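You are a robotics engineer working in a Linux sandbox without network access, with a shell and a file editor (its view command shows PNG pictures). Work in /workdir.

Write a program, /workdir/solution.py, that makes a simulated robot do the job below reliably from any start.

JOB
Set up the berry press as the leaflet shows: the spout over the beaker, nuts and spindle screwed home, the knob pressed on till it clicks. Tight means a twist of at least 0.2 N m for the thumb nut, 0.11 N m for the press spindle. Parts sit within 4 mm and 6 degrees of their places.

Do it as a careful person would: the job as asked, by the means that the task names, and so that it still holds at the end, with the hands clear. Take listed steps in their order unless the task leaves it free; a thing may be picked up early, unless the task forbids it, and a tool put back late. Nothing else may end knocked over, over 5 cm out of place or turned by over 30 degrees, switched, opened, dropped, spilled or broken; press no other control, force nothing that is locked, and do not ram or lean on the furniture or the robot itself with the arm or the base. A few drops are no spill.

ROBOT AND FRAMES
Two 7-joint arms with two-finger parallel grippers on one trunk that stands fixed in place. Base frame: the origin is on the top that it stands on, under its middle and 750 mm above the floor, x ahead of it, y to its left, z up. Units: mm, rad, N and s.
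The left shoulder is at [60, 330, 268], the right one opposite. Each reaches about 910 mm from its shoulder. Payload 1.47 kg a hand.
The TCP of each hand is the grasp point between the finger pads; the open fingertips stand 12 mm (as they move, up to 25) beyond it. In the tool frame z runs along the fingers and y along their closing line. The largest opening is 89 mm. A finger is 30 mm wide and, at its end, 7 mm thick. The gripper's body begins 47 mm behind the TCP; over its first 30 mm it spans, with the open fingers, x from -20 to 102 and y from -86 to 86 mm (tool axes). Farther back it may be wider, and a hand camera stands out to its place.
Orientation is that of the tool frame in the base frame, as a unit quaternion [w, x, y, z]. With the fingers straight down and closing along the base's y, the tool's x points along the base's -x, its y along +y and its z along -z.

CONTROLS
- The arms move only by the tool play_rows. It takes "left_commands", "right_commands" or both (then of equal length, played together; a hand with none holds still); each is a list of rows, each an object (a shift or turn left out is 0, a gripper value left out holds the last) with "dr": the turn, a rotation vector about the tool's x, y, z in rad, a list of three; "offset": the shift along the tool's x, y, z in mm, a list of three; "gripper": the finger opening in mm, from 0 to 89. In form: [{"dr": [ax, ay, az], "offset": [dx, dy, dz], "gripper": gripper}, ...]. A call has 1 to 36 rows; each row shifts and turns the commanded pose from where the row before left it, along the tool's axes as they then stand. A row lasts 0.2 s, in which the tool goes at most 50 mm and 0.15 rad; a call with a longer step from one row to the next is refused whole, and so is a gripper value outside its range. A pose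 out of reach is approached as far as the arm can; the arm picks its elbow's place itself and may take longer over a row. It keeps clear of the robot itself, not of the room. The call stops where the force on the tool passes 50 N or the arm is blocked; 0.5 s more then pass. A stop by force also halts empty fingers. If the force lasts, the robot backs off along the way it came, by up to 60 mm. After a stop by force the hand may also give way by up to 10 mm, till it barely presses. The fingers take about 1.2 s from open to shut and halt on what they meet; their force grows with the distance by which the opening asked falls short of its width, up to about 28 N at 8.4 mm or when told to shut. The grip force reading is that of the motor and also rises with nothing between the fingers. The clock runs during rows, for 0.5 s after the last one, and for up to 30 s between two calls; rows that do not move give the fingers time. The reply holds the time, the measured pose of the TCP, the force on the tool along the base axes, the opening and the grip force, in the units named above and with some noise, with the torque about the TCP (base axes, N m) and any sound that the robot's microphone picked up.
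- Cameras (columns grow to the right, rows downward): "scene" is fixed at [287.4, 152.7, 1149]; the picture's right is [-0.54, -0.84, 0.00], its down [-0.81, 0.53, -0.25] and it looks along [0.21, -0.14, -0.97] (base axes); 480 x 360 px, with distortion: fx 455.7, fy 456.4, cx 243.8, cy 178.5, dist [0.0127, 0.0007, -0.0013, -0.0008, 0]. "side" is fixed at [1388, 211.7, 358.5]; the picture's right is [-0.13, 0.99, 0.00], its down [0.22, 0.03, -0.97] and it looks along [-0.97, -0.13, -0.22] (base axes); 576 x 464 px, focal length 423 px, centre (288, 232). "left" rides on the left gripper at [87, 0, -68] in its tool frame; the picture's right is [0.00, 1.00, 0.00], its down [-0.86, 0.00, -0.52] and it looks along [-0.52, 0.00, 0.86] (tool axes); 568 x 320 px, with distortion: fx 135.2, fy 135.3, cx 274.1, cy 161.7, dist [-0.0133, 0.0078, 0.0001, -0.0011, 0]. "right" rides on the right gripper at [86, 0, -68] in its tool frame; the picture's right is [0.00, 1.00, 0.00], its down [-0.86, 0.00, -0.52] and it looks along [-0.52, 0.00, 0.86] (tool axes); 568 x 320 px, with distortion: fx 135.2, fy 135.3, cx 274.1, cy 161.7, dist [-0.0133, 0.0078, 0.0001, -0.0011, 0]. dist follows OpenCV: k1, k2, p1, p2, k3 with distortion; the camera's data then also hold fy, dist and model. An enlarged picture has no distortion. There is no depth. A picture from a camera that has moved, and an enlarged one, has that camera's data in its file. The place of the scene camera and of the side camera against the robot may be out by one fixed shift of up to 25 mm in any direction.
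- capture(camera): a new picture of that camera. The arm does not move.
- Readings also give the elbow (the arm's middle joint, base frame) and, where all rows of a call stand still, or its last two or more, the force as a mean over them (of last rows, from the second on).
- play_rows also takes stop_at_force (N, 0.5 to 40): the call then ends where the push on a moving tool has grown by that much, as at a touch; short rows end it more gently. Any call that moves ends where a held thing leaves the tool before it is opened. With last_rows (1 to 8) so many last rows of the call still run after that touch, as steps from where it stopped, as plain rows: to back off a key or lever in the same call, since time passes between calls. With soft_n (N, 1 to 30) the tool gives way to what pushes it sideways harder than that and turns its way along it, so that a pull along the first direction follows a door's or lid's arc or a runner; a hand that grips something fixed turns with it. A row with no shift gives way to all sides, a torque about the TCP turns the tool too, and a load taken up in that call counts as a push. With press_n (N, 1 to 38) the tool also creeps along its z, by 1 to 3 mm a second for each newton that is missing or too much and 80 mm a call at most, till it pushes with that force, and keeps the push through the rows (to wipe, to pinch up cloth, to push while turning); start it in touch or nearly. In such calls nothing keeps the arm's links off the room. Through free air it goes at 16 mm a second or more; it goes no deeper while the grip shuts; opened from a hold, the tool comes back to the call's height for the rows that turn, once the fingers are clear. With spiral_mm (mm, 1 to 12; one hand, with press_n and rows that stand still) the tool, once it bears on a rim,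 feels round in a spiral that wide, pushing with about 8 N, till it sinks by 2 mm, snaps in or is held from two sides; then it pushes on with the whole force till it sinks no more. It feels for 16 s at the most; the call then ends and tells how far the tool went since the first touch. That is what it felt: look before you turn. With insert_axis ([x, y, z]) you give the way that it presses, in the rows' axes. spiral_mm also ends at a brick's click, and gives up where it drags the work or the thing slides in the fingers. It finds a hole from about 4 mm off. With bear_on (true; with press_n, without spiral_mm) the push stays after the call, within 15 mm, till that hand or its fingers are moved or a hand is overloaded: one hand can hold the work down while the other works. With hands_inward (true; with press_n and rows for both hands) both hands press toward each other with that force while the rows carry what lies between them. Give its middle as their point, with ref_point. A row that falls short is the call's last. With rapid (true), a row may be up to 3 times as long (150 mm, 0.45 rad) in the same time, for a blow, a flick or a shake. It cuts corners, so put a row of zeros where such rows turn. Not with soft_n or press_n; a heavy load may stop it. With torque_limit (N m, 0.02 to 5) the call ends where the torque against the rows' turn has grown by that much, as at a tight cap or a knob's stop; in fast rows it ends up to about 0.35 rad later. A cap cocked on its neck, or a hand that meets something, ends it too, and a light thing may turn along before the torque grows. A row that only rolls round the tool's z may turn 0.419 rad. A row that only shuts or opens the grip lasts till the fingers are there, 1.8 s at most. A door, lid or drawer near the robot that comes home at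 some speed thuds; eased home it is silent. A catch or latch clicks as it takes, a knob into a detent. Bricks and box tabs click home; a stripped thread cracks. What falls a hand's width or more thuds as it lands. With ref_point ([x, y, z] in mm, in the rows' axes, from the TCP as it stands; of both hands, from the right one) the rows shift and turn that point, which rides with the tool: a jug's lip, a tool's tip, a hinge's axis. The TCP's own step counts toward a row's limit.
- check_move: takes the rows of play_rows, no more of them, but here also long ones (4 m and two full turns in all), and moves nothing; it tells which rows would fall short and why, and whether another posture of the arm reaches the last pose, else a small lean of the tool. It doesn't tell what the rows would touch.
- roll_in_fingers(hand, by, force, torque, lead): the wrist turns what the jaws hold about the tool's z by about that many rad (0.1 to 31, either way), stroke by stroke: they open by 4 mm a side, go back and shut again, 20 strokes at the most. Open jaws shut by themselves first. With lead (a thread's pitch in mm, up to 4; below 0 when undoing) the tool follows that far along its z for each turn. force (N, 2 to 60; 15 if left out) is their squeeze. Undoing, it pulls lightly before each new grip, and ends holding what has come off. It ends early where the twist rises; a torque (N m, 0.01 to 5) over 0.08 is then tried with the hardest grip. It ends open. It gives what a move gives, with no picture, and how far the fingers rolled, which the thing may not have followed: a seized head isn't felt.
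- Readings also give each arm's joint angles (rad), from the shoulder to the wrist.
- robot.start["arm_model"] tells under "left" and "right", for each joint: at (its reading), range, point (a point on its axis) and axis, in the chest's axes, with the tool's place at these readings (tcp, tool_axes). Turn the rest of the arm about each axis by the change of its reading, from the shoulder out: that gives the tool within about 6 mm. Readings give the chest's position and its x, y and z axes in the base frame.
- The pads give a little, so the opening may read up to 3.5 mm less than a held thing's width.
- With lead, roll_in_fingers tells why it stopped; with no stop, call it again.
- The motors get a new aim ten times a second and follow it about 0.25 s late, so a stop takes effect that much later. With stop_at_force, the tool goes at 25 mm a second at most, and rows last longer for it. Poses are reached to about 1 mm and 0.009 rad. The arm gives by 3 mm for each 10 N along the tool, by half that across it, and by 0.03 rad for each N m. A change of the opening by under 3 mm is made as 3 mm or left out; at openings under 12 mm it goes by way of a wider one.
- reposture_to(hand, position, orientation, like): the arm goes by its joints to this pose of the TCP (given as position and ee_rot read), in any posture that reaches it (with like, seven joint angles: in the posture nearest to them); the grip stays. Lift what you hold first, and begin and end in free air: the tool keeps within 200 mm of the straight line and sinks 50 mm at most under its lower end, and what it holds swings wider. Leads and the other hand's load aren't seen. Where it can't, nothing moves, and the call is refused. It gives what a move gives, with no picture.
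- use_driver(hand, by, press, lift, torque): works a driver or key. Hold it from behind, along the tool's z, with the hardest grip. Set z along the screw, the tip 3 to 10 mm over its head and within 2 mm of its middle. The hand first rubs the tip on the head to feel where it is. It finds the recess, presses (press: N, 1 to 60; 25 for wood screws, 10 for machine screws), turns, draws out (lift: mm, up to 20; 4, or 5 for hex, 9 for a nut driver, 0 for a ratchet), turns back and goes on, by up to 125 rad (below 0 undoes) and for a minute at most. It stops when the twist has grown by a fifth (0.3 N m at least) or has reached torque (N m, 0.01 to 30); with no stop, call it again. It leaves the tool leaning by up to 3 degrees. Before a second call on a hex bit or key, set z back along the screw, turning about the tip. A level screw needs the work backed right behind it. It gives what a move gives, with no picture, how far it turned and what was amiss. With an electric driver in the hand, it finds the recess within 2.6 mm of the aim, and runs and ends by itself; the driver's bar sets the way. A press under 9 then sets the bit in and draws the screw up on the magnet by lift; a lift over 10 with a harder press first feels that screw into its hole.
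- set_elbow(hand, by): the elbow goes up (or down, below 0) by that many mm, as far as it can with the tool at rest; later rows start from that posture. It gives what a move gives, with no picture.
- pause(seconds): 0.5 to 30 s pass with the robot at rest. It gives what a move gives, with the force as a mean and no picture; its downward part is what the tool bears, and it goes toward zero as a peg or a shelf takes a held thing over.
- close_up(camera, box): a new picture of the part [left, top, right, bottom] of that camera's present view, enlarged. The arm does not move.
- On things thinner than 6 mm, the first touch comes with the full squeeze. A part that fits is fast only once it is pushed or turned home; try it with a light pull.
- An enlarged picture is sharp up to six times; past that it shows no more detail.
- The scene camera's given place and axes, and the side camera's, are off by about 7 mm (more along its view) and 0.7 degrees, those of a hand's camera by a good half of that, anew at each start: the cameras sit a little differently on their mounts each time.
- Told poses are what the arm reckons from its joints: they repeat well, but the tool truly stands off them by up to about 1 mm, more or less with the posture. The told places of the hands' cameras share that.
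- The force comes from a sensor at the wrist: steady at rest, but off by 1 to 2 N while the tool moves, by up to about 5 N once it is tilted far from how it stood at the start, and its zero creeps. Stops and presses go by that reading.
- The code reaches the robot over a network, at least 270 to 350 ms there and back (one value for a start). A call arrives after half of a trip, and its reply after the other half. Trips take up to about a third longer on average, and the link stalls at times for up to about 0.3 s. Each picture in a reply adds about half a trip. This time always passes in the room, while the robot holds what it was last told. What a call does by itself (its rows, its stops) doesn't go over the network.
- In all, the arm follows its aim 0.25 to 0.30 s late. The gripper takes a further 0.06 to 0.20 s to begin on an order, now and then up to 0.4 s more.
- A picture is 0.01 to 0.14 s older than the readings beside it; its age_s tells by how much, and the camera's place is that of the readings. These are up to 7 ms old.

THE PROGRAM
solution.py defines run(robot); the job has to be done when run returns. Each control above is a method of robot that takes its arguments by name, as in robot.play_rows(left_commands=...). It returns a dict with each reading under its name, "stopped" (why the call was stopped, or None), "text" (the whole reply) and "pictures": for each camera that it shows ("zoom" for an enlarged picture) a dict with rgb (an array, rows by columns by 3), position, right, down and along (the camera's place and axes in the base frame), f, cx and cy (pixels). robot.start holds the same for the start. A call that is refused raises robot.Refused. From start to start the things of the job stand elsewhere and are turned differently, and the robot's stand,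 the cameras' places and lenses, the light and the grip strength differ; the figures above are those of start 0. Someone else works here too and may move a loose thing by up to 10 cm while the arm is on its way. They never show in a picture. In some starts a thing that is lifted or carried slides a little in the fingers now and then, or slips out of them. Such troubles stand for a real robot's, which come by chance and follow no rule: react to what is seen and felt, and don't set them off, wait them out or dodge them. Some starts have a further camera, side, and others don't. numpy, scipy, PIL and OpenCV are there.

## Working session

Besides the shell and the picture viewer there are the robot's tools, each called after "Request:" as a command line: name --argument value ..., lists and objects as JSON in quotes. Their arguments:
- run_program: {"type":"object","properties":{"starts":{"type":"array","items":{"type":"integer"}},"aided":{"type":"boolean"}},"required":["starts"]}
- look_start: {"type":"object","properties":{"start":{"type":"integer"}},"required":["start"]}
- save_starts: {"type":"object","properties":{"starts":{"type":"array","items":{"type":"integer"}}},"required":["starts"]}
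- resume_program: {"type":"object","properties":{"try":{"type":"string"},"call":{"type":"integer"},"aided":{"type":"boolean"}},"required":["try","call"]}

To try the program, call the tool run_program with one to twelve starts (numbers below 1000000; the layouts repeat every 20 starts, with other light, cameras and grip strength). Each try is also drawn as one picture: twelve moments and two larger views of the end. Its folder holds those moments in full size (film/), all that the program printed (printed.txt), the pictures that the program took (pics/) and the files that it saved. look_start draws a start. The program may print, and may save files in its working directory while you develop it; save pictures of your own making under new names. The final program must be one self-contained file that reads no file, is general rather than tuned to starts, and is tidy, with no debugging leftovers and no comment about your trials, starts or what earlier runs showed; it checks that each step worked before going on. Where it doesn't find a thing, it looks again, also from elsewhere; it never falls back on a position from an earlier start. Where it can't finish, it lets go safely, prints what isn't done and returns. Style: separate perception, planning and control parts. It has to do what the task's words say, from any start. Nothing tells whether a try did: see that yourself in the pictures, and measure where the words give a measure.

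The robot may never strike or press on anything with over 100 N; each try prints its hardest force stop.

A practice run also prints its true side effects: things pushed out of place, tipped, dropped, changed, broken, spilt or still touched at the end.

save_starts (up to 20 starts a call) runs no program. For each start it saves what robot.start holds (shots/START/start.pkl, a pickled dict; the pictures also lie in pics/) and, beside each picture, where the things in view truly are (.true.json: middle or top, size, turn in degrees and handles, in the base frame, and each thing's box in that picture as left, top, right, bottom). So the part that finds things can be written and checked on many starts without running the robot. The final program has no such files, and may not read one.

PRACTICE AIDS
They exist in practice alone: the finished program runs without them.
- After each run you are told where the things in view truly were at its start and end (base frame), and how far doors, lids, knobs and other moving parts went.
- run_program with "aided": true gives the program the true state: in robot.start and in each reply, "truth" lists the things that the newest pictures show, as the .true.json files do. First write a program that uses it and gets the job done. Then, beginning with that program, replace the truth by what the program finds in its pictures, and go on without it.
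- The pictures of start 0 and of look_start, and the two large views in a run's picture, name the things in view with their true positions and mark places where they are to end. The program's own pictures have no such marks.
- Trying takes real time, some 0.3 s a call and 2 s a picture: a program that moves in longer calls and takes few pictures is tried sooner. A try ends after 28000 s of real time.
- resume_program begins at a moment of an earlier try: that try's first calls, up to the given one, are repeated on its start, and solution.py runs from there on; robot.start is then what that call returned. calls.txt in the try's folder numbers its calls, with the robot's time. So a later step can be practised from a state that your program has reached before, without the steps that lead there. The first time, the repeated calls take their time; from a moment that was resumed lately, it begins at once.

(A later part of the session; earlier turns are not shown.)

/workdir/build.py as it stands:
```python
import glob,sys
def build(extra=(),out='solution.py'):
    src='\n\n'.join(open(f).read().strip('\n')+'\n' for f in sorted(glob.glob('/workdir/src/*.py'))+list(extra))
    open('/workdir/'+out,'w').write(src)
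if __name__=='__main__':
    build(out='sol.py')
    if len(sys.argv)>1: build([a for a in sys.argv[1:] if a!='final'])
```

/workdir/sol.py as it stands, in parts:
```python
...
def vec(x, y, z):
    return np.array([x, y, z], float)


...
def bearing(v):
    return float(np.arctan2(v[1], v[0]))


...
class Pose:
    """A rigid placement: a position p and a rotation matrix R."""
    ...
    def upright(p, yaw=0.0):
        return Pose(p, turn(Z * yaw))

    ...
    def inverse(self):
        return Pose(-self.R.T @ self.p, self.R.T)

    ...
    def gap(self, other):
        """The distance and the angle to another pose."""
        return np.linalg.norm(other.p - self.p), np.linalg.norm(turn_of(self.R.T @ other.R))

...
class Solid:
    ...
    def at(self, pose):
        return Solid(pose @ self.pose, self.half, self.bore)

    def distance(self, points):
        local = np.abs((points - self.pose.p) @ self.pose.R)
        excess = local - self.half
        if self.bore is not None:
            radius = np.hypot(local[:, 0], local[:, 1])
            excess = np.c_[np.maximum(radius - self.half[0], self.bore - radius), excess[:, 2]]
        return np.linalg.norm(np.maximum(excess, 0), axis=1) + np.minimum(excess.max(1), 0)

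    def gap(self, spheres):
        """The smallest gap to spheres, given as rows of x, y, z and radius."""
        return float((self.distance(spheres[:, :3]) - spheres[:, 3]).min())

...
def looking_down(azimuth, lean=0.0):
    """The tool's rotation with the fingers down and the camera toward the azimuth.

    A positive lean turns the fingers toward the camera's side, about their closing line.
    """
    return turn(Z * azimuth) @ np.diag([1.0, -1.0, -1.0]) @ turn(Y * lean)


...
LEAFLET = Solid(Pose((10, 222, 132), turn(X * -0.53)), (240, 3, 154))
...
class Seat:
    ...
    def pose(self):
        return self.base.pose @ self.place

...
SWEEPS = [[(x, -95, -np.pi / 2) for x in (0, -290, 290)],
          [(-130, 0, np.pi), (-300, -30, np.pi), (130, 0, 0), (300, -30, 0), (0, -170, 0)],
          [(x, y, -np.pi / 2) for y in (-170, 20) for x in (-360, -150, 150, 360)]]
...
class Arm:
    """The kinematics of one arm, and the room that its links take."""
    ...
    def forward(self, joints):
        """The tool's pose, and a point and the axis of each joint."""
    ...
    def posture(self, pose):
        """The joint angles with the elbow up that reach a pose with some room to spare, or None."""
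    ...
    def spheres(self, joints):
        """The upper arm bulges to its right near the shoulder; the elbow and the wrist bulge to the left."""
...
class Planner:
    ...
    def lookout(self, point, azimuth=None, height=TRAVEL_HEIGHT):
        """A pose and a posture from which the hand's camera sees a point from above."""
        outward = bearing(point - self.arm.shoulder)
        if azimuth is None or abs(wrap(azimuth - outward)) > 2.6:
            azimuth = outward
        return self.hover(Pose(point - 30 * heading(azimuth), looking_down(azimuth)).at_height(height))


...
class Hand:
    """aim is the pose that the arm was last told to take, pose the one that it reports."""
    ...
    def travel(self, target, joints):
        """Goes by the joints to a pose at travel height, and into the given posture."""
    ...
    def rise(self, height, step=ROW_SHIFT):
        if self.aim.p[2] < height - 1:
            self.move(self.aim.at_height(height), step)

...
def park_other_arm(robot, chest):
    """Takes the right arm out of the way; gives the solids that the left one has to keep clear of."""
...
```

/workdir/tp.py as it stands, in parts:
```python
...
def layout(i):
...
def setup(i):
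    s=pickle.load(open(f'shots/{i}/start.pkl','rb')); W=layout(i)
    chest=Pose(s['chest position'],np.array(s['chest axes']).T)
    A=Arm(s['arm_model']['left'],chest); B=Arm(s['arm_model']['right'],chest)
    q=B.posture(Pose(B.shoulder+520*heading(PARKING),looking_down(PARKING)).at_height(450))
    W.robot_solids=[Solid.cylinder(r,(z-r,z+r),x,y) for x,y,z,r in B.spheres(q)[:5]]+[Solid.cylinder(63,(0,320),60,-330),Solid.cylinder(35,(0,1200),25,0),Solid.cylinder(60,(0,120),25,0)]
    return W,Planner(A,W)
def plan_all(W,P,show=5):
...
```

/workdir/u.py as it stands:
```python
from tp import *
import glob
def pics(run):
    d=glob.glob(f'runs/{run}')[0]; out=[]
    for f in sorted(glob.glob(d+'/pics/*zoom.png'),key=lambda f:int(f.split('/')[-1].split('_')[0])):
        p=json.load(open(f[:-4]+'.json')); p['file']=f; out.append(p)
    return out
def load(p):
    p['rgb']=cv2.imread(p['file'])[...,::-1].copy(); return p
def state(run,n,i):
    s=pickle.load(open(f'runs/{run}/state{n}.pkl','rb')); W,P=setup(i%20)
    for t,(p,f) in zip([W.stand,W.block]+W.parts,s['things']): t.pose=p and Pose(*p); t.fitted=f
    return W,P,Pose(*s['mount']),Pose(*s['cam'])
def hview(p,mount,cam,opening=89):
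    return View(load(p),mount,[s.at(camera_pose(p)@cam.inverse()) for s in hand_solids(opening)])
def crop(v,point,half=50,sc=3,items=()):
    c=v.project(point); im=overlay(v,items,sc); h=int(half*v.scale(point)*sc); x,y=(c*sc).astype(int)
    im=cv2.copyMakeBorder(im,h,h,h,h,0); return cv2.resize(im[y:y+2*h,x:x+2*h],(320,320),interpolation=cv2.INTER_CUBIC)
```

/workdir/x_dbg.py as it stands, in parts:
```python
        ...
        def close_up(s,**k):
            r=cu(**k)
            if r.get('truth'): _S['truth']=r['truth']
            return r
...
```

View /workdir/runs/026_start69/film.png

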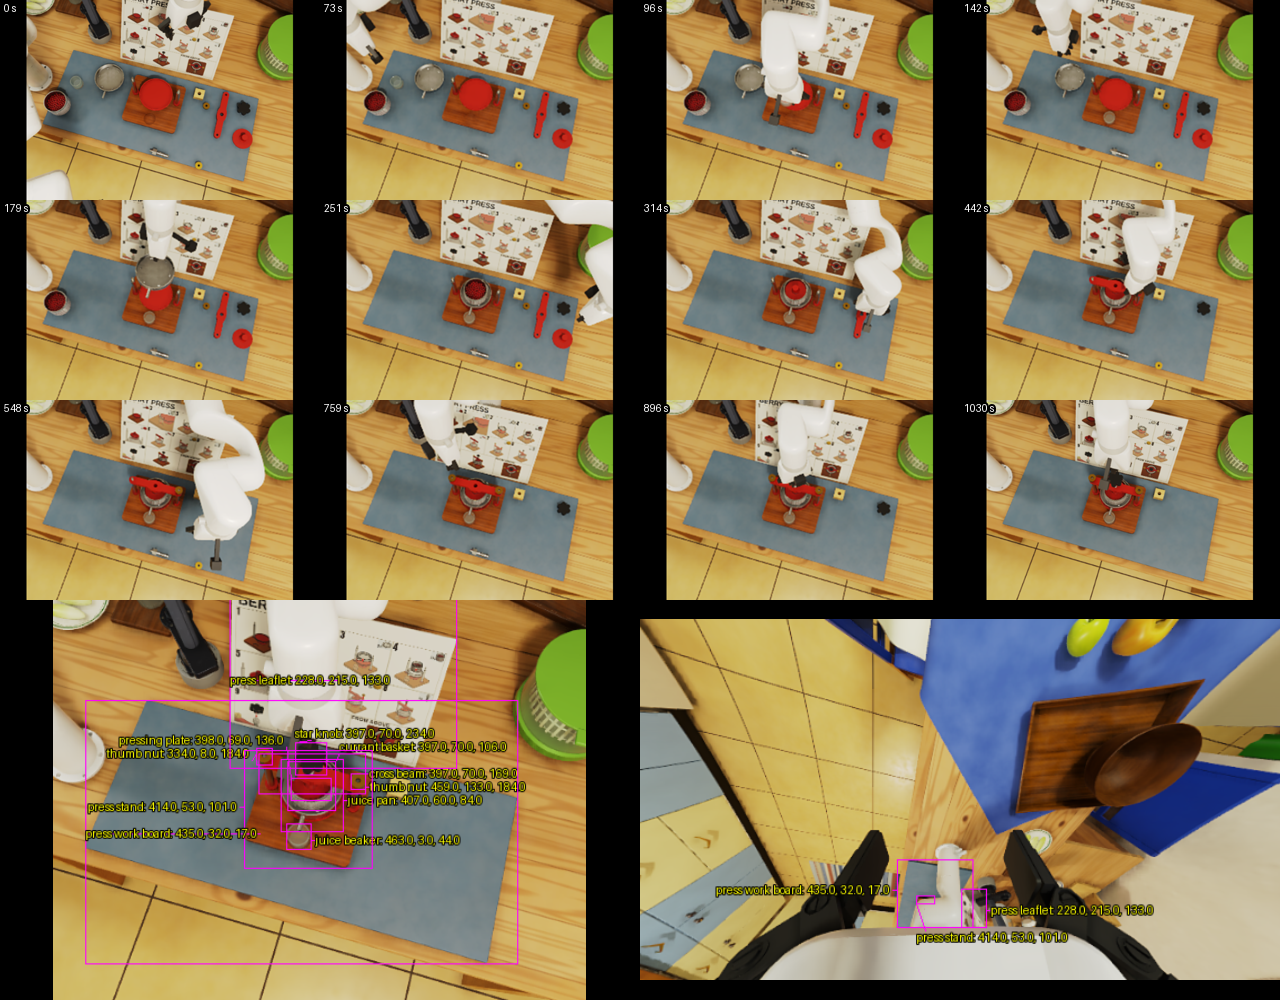

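```bash
cd /workdir && sed -n '2,56p;104,135p' runs/026_start61/printed.txt | cut -c1-150; echo ======68; sed -n '22,52p' runs/026_start68/printed.txt | cut -c1-150; echo =====70; sed -n '66,73p' runs/026_start70/printed.txt | cut -c1-150
```

```text
> beaker t41  at[ 485.9 -123.2   11.9] w45/60 lean0 cost 0.0+0.0+1.1
  look beaker s0.83 d[ 0.9  0.2 -0.3] err[ 0.8  0.  -0.4] tilt0.1/0
  look beaker s0.77 d[ 0.4  0.5 -0. ] err[ 0.2  0.5 -0.4] tilt0.0/0
beaker: a move was cut short: stopped in row 6 (left hand): the held thing left the tool; the commanded pose is now the measured one
  RECOVER t 90.7 tcp [ 486.9 -122.7  112.8] w 21.1 was [ 487.2 -122.5   11.6]
  SEARCHED (array([ 486.7, -121.8,   51.8]), 'err[ 0.7  0.2 -0.2] tilt180.0/0') TRUE [([486.0, -122.0, 32.0], 0)]
> beaker t103 STOP at[ 486.7 -121.8   51.8] w45/59 lean55 cost 0.0+0.6+0.1
  look beaker s0.94 d[0.6 0.8 0.4] err[1.4 1.  0.2] tilt180.0/0
  look beaker s0.94 d[0.5 0.3 0.9] err[0.9 1.3 0.1] tilt180.0/0
  hand s0.79 d[ 0.   0.1 -0.1] [ 0.  0. -0.] err[-0.3 -0.1 -0.2] tilt90.3/90
  seat d[0. 0. 0.] 0.00
  lower True d[ 0.   0.1 -3.8] F[0.  0.2 0.8] w45.3
  SEARCHED (array([ 368.4, -162.2,   37.9]), 'err[1.4 0.  2.9] tilt90.0/90') TRUE [([347.0, -162.0, 35.0], 90)]
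> beaker t185 STOP at[ 368.4 -162.2   37.9] w45/59 lean56 cost 1.0+2.2+0.1
  look beaker s0.83 d[ 0.5  1.  -0.4] err[1.9 1.  2.5] tilt90.0/90
  look beaker s0.39 d[ 1.8 -3.3 -0.1] err[ 2.9 -0.2  2.4] tilt90.0/91
  hand s0.38 d[ 0.1  0.1 -1.3] [ 0.  -0.3 -0. ] err[ 2.7 -0.8 -3.1] tilt5.8/179
  seat d[0. 0. 0.] 0.00
  lower True d[ 0.3  0.5 -3.9] F[-0.1  0.5  0.5] w45.9
  SEARCHED (array([ 343.5, -161.2,   11.8]), 'err[ 0.5 -0.2 -0.2] tilt0.1/180') TRUE [([343.0, -161.0, 32.0], 180)]
> beaker t246  at[ 343.5 -161.2   11.8] w45/60 lean0 cost 0.0+0.0+1.1
  look beaker s0.51 d[ 0.4 -0.2 -0.9] err[ 0.9 -0.4 -1.2] tilt0.1/180
  look beaker s0.58 d[-0.1  1.5 -0.5] err[-0.2  1.1 -1.7] tilt0.1/180
  hand s0.60 d[ 0. -0. -0.] [-0.1 -0.   0. ] err[-0.1  1.4 -2.1] tilt0.2/180
  seat d[0.6 0.7 0.1] 0.02
  lower True d[ 0.  -0.7  2.3] F[-0.2  0.1 -0.1] w45.9
  look beaker s0.54 d[ 1.8 -1.9 -0.1] err[ 1.4 -1.5 -0. ] tilt0.0/180
beaker: it sits off its place
  RECOVER t 287.8 tcp [463.9   2.  126.1] w 60.1 was [465.4   1.5  24.1]
  SEARCHED (array([464.2,   2.1,  23.7]), 'err[ 0.2 -0.9 -0.3] tilt0.0/180') TRUE [([464.0, 3.0, 44.0], 180)]
> beaker t300  at[464.2   2.1  23.7] w45/60 lean30 cost 2.5+1.6+1.0
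  look beaker s0.39 d[-0.4  0.5 -0.4] err[-0.1 -0.3 -0.6] tilt0.1/180
  look beaker s0.55 d[-2.1  3.7  0.4] err[-2.2  3.4 -0.2] tilt0.1/180
  hand s0.55 d[-1.2 -1.   0.4] [0.2 0.1 0. ] err[-2.9  2.3 -0.5] tilt0.2/180
  seat d[-0.6  1.1 -0.1] -0.21
  SPIRAL d[-1.2  2.2 -5. ] 5s stopped in row 3 (left hand): it sank and bears again, or is held from two sides; the commanded pose is now the measured
  lower True d[-0.8  1.7 -0.2] F[-1.1  0.8  1. ] w45.9
  look beaker s0.49 d[ 2.8 -2.3 -0.2] err[ 0.3  0.  -0.4] tilt0.0/180
  real 629s
beaker: in place
> pan t354  at[ 232.8 -302.6   11.4] w5/18 lean0 cost 0.0+0.0+3.0
  look pan s0.79 d[ 0.4  0.3 -0.3] err[-0.8  0.4 -0.9] y-1.5 tilt0.2/0
  look pan s0.76 d[ 0.6  0.2 -0. ] err[-0.2  0.7 -0.9] y-1.5 tilt0.2/0
pan: it isn't in the fingers
  RECOVER t 376.1 tcp [ 272.9 -257.5  330.2] w 10.5 was [ 233.7 -302.1   11. ]
   HEARD thud t 378.5
  SEARCHED (array([ 250.9, -308.3,   11.1]), 'err[ 0.1 -0.2 -0.9] y-0.1 tilt0.1/0') TRUE [([237.0, -314.0, 24.0], 0)]
> pan t388  at[ 250.9 -308.3   11.1] w5/18 lean0 cost 0.0+0.0+3.0
  look pan s0.79 d[ 0.2  1.  -0.2] err[ 0.3  0.9 -1. ] y-0.1 tilt0.2/0
  look pan s0.78 d[0.3 0.7 0.2] err[ 0.5  0.6 -0.8] y-0.5 tilt0.2/0
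  hand s0.76 d[ 0.1 -0.8 -9.8] [ 0.3  0.  -0.5] err[-0.4 -1.3 -2. ] y-2.0 tilt0.3/1
  seat d[-0.5 -0.5  0.3] 0.04
  lower False d[-0.2  0.  -3.3] F[-0.4  0.   0.6] w4.7
  hand s0.73 d[-0.1  0.2  1.2] [-0.  -0.1  0.1] err[-0.6 -1.  -1.1] y-1.5 tilt0.3/0
  seat d[-0.6 -0.2  0.3] -0.04
   roll 0.01 z204.3 F[ 4.4 -1.8  0.1] T0.33 w26.0 
  real 1365s
thumb nut: in place
> thumb nut t799  at[709.7  76.6  12. ] w27/42 lean0 cost 0.0+1.5+0.9
  look thumb nut s0.91 d[ 1.2  0.6 -0.5] err[-0.1  0.2 -0.5] tilt0.0/0
thumb nut: a move was cut short: stopped in row 14 (left hand): the arm was blocked (upper arm on something outside); the commanded pose is now the me
  RECOVER t 814.8 tcp [712.5  77.8  49.7] w 41.9 was [710.9  77.2  11.5]
  SEARCHED (array([710.5,  76.5,  11.9]), 'err[-0.5 -0.5 -0.1] tilt0.0/0') TRUE [([457.0, 133.0, 184.0], 0), ([711.0, 77.0, 20.0], 0)]
> thumb nut t827  at[710.5  76.5  11.9] w27/42 lean0 cost 0.0+1.6+0.9
  look thumb nut s0.93 d[ 0.5  1.1 -0.4] err[-0.   0.6 -0.5] tilt0.0/0
  look thumb nut s0.19 d[ 3.1 -0.2 -0.1] err[  8.1  -3.7 -13.5] tilt0.0/1
  hand s0.22 d[ 0.6 -0.6 10.7] [ 0.  -0.1 -0. ] err[ 5.4  3.8 -3.8] tilt0.4/0
  seat d[0. 0. 0.] 0.00
  lower False d[ 0.1  0.5 -8.2] F[ 0.7  0.4 -0.3] w25.7
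  hand s0.24 d[-0.6  0.6  9.9] [-0.  0.  0.] err[ 4.1  5.4 -4.3] tilt0.3/0
  seat d[ 0.  -1.3  0. ] 0.19
  lower False d[-0.7 -0.5 -8. ] F[ 0.5  0.2 -0.1] w25.7
  hand s0.22 d[-0.   0.  10.6] [-0. -0.  0.] err[ 4.4  4.2 -3.4] tilt0.2/0
  seat d[ 0.1 -1.1 -0.1] 0.18
  lower False d[ 0.1  0.4 -8. ] F[ 0.5  0.5 -0.4] w25.7
thumb nut: it doesn't go into its seat
  RECOVER t 894.9 tcp [331.5   4.2 250.9] w 25.7 was [334.4   7.2 208.9]
  SEARCHED (array([711. ,  76.1,  11.9]), 'err[-0.  -0.9 -0.1] tilt0.0/0') TRUE [([457.0, 133.0, 184.0], 0), ([711.0, 77.0, 20.0], 0)]
> thumb nut t927  at[711.   76.1  11.9] w27/42 lean0 cost 0.0+1.6+1.1
  look thumb nut s0.92 d[-0.1  1.  -0.4] err[-0.1  0.1 -0.5] tilt0.0/0
  look thumb nut s0.90 d[0.5 0.1 0.1] err[ 0.3  0.2 -0.4] tilt0.0/0
  hand s0.92 d[-0.  0. -0.] [ 0.2 -0.  -0. ] err[ 0.7 -0.9 -0.2] tilt0.2/0
  seat d[ 0.3 -1.2  0.1] 0.03
  SPIRAL d[-1.2  0.1 -4.1] 18s None
  lower True d[-1.9  0.7 -1.4] F[ 1.6 -2.4  1.1] w25.7
   roll 4.75 z210.2 F[ 5.2 -6.8 -0.9] T0.04 w25.7 
   roll 5.17 z208.6 F[ 3.2 -5.5  0.4] T0.04 w26.0 
======68
  look basket s0.87 d[-0.3  0.2  0.3] err[ 0.3  0.  -0.9] tilt0.1/0
  hand s0.70 d[-0.5 -0.7 -6.9] [0.2 0.6 0. ] err[ 1.5 -0.  -1. ] tilt0.7/1
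  seat d[ 0.6 -0.5 -0.1] -0.03
  lower True d[-0.1 -0.6 -1.8] F[ 0.1 -0.2 -1.3] w5.0
  look basket s0.73 d[-0.4  0.4 -1.2] err[ 0.1 -0.4 -1. ] tilt0.1/0
  real 356s
basket: in place
> plate t212  at[765.5 148.1  12.2] w22/37 lean15 cost 1.2+0.9+1.1
  look plate s0.95 d[ 2.7 -1.7 -0.3] err[ 1.1  0.4 -0.2] tilt0.1/0
  look plate s0.94 d[-0.3 -0.5  0.1] err[ 0.9 -0.1 -0.1] tilt0.2/0
  hand s0.87 d[ 0.1 -0.1 -0.9] [-0.1 -0.1 -0. ] err[ 0.5 -0.2  0.2] tilt0.1/0
  seat d[-4.  -1.   0.1] -0.00
  SPIRAL d[-1.  -2.5 -5.9] 13s stopped in row 3 (left hand): it sank and bears again, or is held from two sides; the commanded pose is now the measure
  lower False d[-1.2 -2.1 12. ] F[ 1.9  0.6 -1.8] w21.6
  hand s0.47 d[-0.   1.9  7.9] [0.  0.1 0. ] err[2.  1.3 7.8] tilt0.1/7
  seat d[-0.9 -1.3 -0.1] 0.00
  lower False d[ 0.3 -0.3 25.8] F[ 0.  -0.1 -1.4] w21.6
  hand s0.55 d[-0.1 -0.1 -0.2] [ 0.1  0.2 -0. ] err[1.2 1.4 6.9] tilt0.4/7
  seat d[-0.6 -1.8 -0.1] 0.00
  lower False d[-0.7 -0.9 25.5] F[-0.2  0.  -1.6] w21.6
plate: it doesn't go into its seat
  RECOVER t 285.2 tcp [426.1 101.  191. ] w 21.6 was [430.1 103.5 156.1]
  SEARCHED (array([764.1, 147.7,  12. ]), 'err[ 0.1  0.7 -0.1] tilt0.0/0') TRUE [([764.0, 147.0, 30.0], 0)]
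> plate t315  at[764.1 147.7  12. ] w22/37 lean15 cost 1.2+0.9+1.1
  look plate s0.95 d[ 1.1 -0.4  0. ] err[ 1.2  0.3 -0.1] tilt0.1/0
  look plate s0.94 d[ 0.1 -0.1 -0. ] err[ 1.2  0.1 -0.1] tilt0.2/0
  hand s0.90 d[ 0.1  0.1 -0.1] [ 0.1 -0.2 -0. ] err[ 1.2  0.5 -0.4] tilt0.3/0
  seat d[-0.4 -1.4 -0.1] 0.00
  lower True d[-1.5 -0.6 -0.2] F[-0.3  0.  -1.4] w21.6
  look plate s0.77 d[ 0.9 -0.5 -0. ] err[ 1.   0.1 -0.1] tilt0.1/0
  real 615s
=====70
thumb nut: in place
> spindle t598 VIA at[727.7 116.5  17.8] w25/37 lean25 cost 0.6+0.6+1.5
  look spindle s0.69 d[ 1.4  1.1 -0.2] err[-0.9 -0.7 -0.7] tilt84.5/85
  look spindle s0.42 d[ 1.5 -2.4 -0.2] err[ 0.4 -1.4 -1. ] tilt84.5/85
  hand s0.62 d[ 0.3  0.1 -0.6] [ 0.  -0.1 -0. ] err[ 0.2  0.6 -1.4] y29.2 tilt2.6/0
  seat d[ 0.9 -0.4  0. ] 0.09
  SPIRAL d[-1.2  1.  -0.8] 17s None
  lower False d[-1.3  1.2 19.6] F[-1.  -0.4  4.2] w24.9
```

```bash
cd /workdir && cat > t9.py <<'E'
from u import *
import json
for i in range(20):
    for c in ('scene','side'):
        T=[k for k in json.load(open(f'shots/{i}/pics/000_{c}.true.json'))['things'] if 'leaflet' in k['name']]
        if T:
            W=layout(i); k=T[0]; print(i,W.stand.pose.inverse()@np.array(k['centre']),k['size'],k['yaw'],end=' | '); break
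print()
for i,tcp,az in ((9,(720.3,80.9,104.8),None),(1,(712.5,77.8,49.7),None)):
    W,P=setup(i)
    for z in (tcp[2],30):
        p=vec(tcp[0],tcp[1],z); q=P.arm.posture(Pose(p,looking_down(bearing(p-P.arm.shoulder))))
        s=P.arm.spheres(q); print(i,z,q,LEAFLET.at(W.stand.pose).distance(s[:,:3])-s[:,3])
print(P.arm.points,P.arm.axes,P.arm.given)
E
python3 t9.py; head -c 1500 runs/026_start69/calls.txt; ls runs/026_start69 runs/026_start69/film
```

```text
1 [  0.71 241.55 133.  ] [420.0, 193.0, 265.0] 46.0 | 2 [ 29.7  243.67 133.  ] [420.0, 193.0, 265.0] 46.0 | 3 [ 26.16 244.38 133.  ] [420.0, 193.0, 265.0] 45.0 | 4 [ 34.65 242.96 133.  ] [420.0, 193.0, 265.0] 46.0 | 5 [  0.71 241.55 133.  ] [420.0, 193.0, 265.0] 46.0 | 6 [  0.71 241.55 133.  ] [420.0, 193.0, 265.0] 46.0 | 7 [  0.71 241.55 133.  ] [420.0, 193.0, 265.0] 46.0 | 8 [-14.14 242.25 133.  ] [420.0, 193.0, 265.0] 47.0 | 9 [  0.71 241.55 133.  ] [420.0, 193.0, 265.0] 46.0 | 10 [ 21.21 242.25 133.  ] [420.0, 193.0, 265.0] 46.0 | 11 [  0.71 241.55 133.  ] [420.0, 193.0, 265.0] 46.0 | 12 [  0.71 241.55 133.  ] [420.0, 193.0, 265.0] 46.0 | 13 [  1.41 242.25 133.  ] [420.0, 193.0, 265.0] 46.0 | 14 [  0.71 241.55 133.  ] [420.0, 193.0, 265.0] 46.0 | 15 [  0.71 241.55 133.  ] [420.0, 193.0, 265.0] 46.0 | 17 [  0.71 241.55 133.  ] [420.0, 193.0, 265.0] 46.0 | 18 [  0.71 241.55 133.  ] [420.0, 193.0, 265.0] 46.0 | 19 [  0.71 241.55 133.  ] [420.0, 193.0, 265.0] 46.0 | 
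9 104.8 [0.36 1.04 0.   0.81 0.   1.29 0.  ] [ 29.86  -1.15   4.81  10.23  32.66  77.05 131.21 117.32 168.66 221.81 274.96 328.11 381.26  98.87 360.05 391.93]
9 30 [0.36 1.11 0.   0.89 0.   1.14 0.  ] [ 29.86  -4.92  -2.25   2.41  22.28  67.14 121.8  110.21 156.82 203.46 250.1  296.75 343.39  89.7  322.18 355.1 ]
1 49.7 [ 0.37  1.04  0.    0.96 -0.    1.14  0.  ] [ 30.19  -1.23   4.39   9.59  32.01  76.79 131.23 117.76 163.06 209.85 256.65 303.44 350.24  99.39 329.3  361.3 ]
1 30 [ 0.37  1.07  0.    0.97 -0.    1.1   0.  ] [ 30.19  -2.63   1.8    6.73  28.23  73.16 127.76 115.08 159.62 204.78 249.94 295.1  340.26  95.96 319.32 352.12]
[[ 60.2 329.9 268. ]
 [ 60.2 329.9 268. ]
 [-20.8 435.8 529. ]
 [ 18.5 409.5 551.8]
 [297.5 206.  615.3]
 [297.5 206.  615.3]
 [357.8 159.3 518.4]] [[ 0.    0.   -1.  ]
 [ 0.79  0.61  0.  ]
 [ 0.28 -0.36 -0.89]
 [ 0.6   0.79 -0.13]
 [-0.79  0.61  0.04]
 [ 0.61  0.79  0.  ]
 [-0.    0.    1.  ]] [ 0.92 -0.47 -0.29  2.06 -0.13  1.53 -2.48]
1 2.4 s play_rows
2 6.9 s reposture_to
3 7.2 s close_up
4 14.8 s reposture_to
5 15.2 s close_up
6 20.2 s reposture_to
7 20.7 s close_up
8 24.1 s reposture_to
9 24.5 s close_up
10 31.4 s reposture_to
11 31.8 s close_up
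12 32.3 s close_up
13 35.1 s reposture_to
14 35.5 s close_up
15 36.0 s close_up
16 39.4 s reposture_to
17 39.7 s close_up
18 40.3 s close_up
19 73.0 s reposture_to
20 76.1 s play_rows
21 79.0 s play_rows
22 79.4 s close_up
23 81.2 s play_rows
24 84.9 s play_rows
25 87.2 s play_rows
26 87.5 s close_up
27 90.7 s play_rows
28 93.6 s play_rows
29 96.3 s reposture_to
30 99.4 s play_rows
31 103.1 s play_rows
32 103.5 s close_up
33 105.3 s play_rows
34 107.3 s play_rows
35 110.1 s play_rows
36 111.6 s play_rows
37 113.7 s play_rows
38 114.1 s close_up
39 116.7 s play_rows
40 118.6 s play_rows
41 121.9 s reposture_to
42 124.2 s play_rows
43 127.1 s play_rows
44 127.5 s close_up
45 129.4 s play_rows
46 133.1 s play_rows
47 134.8 s play_rows
48 135.2 s close_up
49 137.4 s play_rows
50 138.5 s play_rows
51 140.0 s play_rows
52 142.3 s play_rows
53 144.5 s play_rows
54 146.9 s reposture_to
55 147.3 s close_up
56 150.8 s reposture_to
57 151.2 s close_up
58 157.6 s reposture_to
59 159.9 s play_rows
60 163.0 s play_rows
61 163.4 s close_up
62 165.3 s play_rows
63 169.0 s play_rows
64 170.7 s play_rows
65 171.1 s close_up
66 174.4 s play_rows
67 177.3 s play_rows
68 179.2 s reposture_to
69 181.4 s play_rows
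70 185.1 s play_rows
71 185.5 s close_up
72 187.3 s play_rows
73 189.2 runs/026_start69:
calls.txt
film
film.png
pics
printed.txt
solution.py
state0.pkl
state1.pkl
state2.pkl
state3.pkl
state4.pkl
state5.pkl
state6.pkl
state7.pkl
state8.pkl

runs/026_start69/film:
00_0s.png
01_73s.png
02_96s.png
03_142s.png
04_179s.png
05_251s.png
06_314s.png
07_442s.png
08_548s.png
09_759s.png
10_896s.png
11_1030s.png
```

```bash
cd /workdir && cat > t9.py <<'E'
from u import *
for i in map(int,sys.argv[1:]):
    W,P=setup(i); L=LEAFLET.at(W.stand.pose); out=[]
    nt=P.next_transfer
    def n(part,seat):
        r=nt(part,seat)
        if r:
          for v,nm in ((r.pick,'pick'),(r.place,'place')):
            g=[L.gap(P.arm.spheres(P.arm.posture(p))) for p in (v.pose,v.hover)]
            if min(g)<22: out.append(f'{part.kind.name} {nm} {g[0]:.0f}/{g[1]:.0f}')
        return r
    P.next_transfer=n; plan_all(W,P); print(i,out)
W,P=setup(1); s=W.stand.pose
for sw in SWEEPS:
    print([round(LEAFLET.at(s).gap(P.arm.spheres(P.lookout(s@vec(x,y,0),s.yaw+a)[1]))) for x,y,a in sw])
E
python3 t9.py 1 3 4 8 9 10 12 7; grep -h "press leaflet" -r runs/02[12]_start*/ --include=*.txt | head -3
```

```text
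1 ['plate pick -0/14', 'beam pick 7/7', 'thumb nut pick 22/16', 'thumb nut pick -1/22', 'spindle pick 9/18', 'spindle pick 18/18', 'knob pick 12/20']
3 ['plate pick 13/22', 'beam pick -0/13', 'spindle pick 21/28', 'spindle place 17/19', 'spindle pick -2/10', 'spindle place 18/40', 'spindle pick 18/18']
4 ['beam pick 7/7', 'thumb nut pick -1/7', 'spindle pick 1/23', 'spindle place 18/40', 'spindle pick 18/18', 'knob pick -1/-1']
8 ['plate pick 1/13', 'beam pick 6/8', 'thumb nut pick 16/19', 'thumb nut pick -1/-0', 'spindle place 10/15', 'spindle pick -5/3', 'spindle place 18/20', 'spindle pick 11/11', 'knob pick 22/33']
9 ['plate pick -2/6', 'beam pick 10/10', 'thumb nut pick -3/20', 'thumb nut pick 16/16', 'spindle pick 18/18', 'knob pick -2/-2']
10 ['plate pick -1/11', 'beam pick 2/2', 'thumb nut pick 18/18', 'spindle pick 20/34', 'spindle pick 18/18']
12 ['plate pick 3/16', 'beam pick 9/9', 'thumb nut pick 1/1', 'spindle pick 26/22', 'spindle pick 18/18']
7 ['plate pick 2/17', 'beam pick 9/10', 'thumb nut pick 20/20', 'thumb nut pick 5/20', 'spindle pick 12/23', 'spindle place 18/40', 'spindle pick 18/18', 'knob pick 4/4']
[58, 108, 14]
[79, 110, 36, 13, 57]
[62, 80, 33, 12, 129, 92, 23, -2]
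```

```bash
cd /workdir && cat > x_exp.py <<'E'
def run(robot):
    chest = Pose(robot.start["chest position"], np.array(robot.start["chest axes"], float).T)
    H=Hand(robot,'left'); A=Arm(robot.start["arm_model"]["left"], chest)
    park_other_arm(robot,chest); H.rise(330)
    key=[round(float(pickle.load(open(f'/workdir/shots/{i}/start.pkl','rb'))['pictures']['scene']['f']),2) for i in (1,5,6,7,9,11)]
    k=key.index(round(float(robot.start['pictures']['scene']['f']),2))
    def leaf():
        r=robot.close_up(camera='scene',box=[190,0,420,172]); t=[t for t in r['truth'] if 'leaflet' in t['name']]
        return np.r_[t[0]['centre'],t[0]['yaw']] if t else None
    log=[]
    for az in [(-75,-21),(-60,-10),(-45,0),(-32,6),(-21,-52),(-10,12)][k]:
        def go(j2):
            q=np.array([A.sense*np.radians(az),j2,0,0.75,0,0.3,0]); T=A.forward(q)[0]; H.travel(T,q); return q
        go(0.3); l0=leaf(); print('az',az,l0)
        for j2 in np.r_[0.5,0.7,np.arange(0.8,1.22,0.02)]:
            try: go(j2)
            except Mishap as m: print(m); break
            l=leaf(); g=LEAFLET.at(Pose.upright(vec(396.3,70.7,0),np.pi/4)); s=A.spheres(H.joints)
            log.append((H.joints,l0,l))
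            if l is None or np.abs(l-l0).max()>0.5 or j2>1.19:
                print('  j',H.joints[:3],'leaf',l,'gaps',(g.distance(s[:,:3])-s[:,3])[:5])
                if l is not None and np.abs(l-l0)[:3].max()>1.5: break
        go(0.3)
    pickle.dump(log,open('log.pkl','wb'))
E
python3 build.py x_res.py x_exp.py
```

```text
(no output)
```

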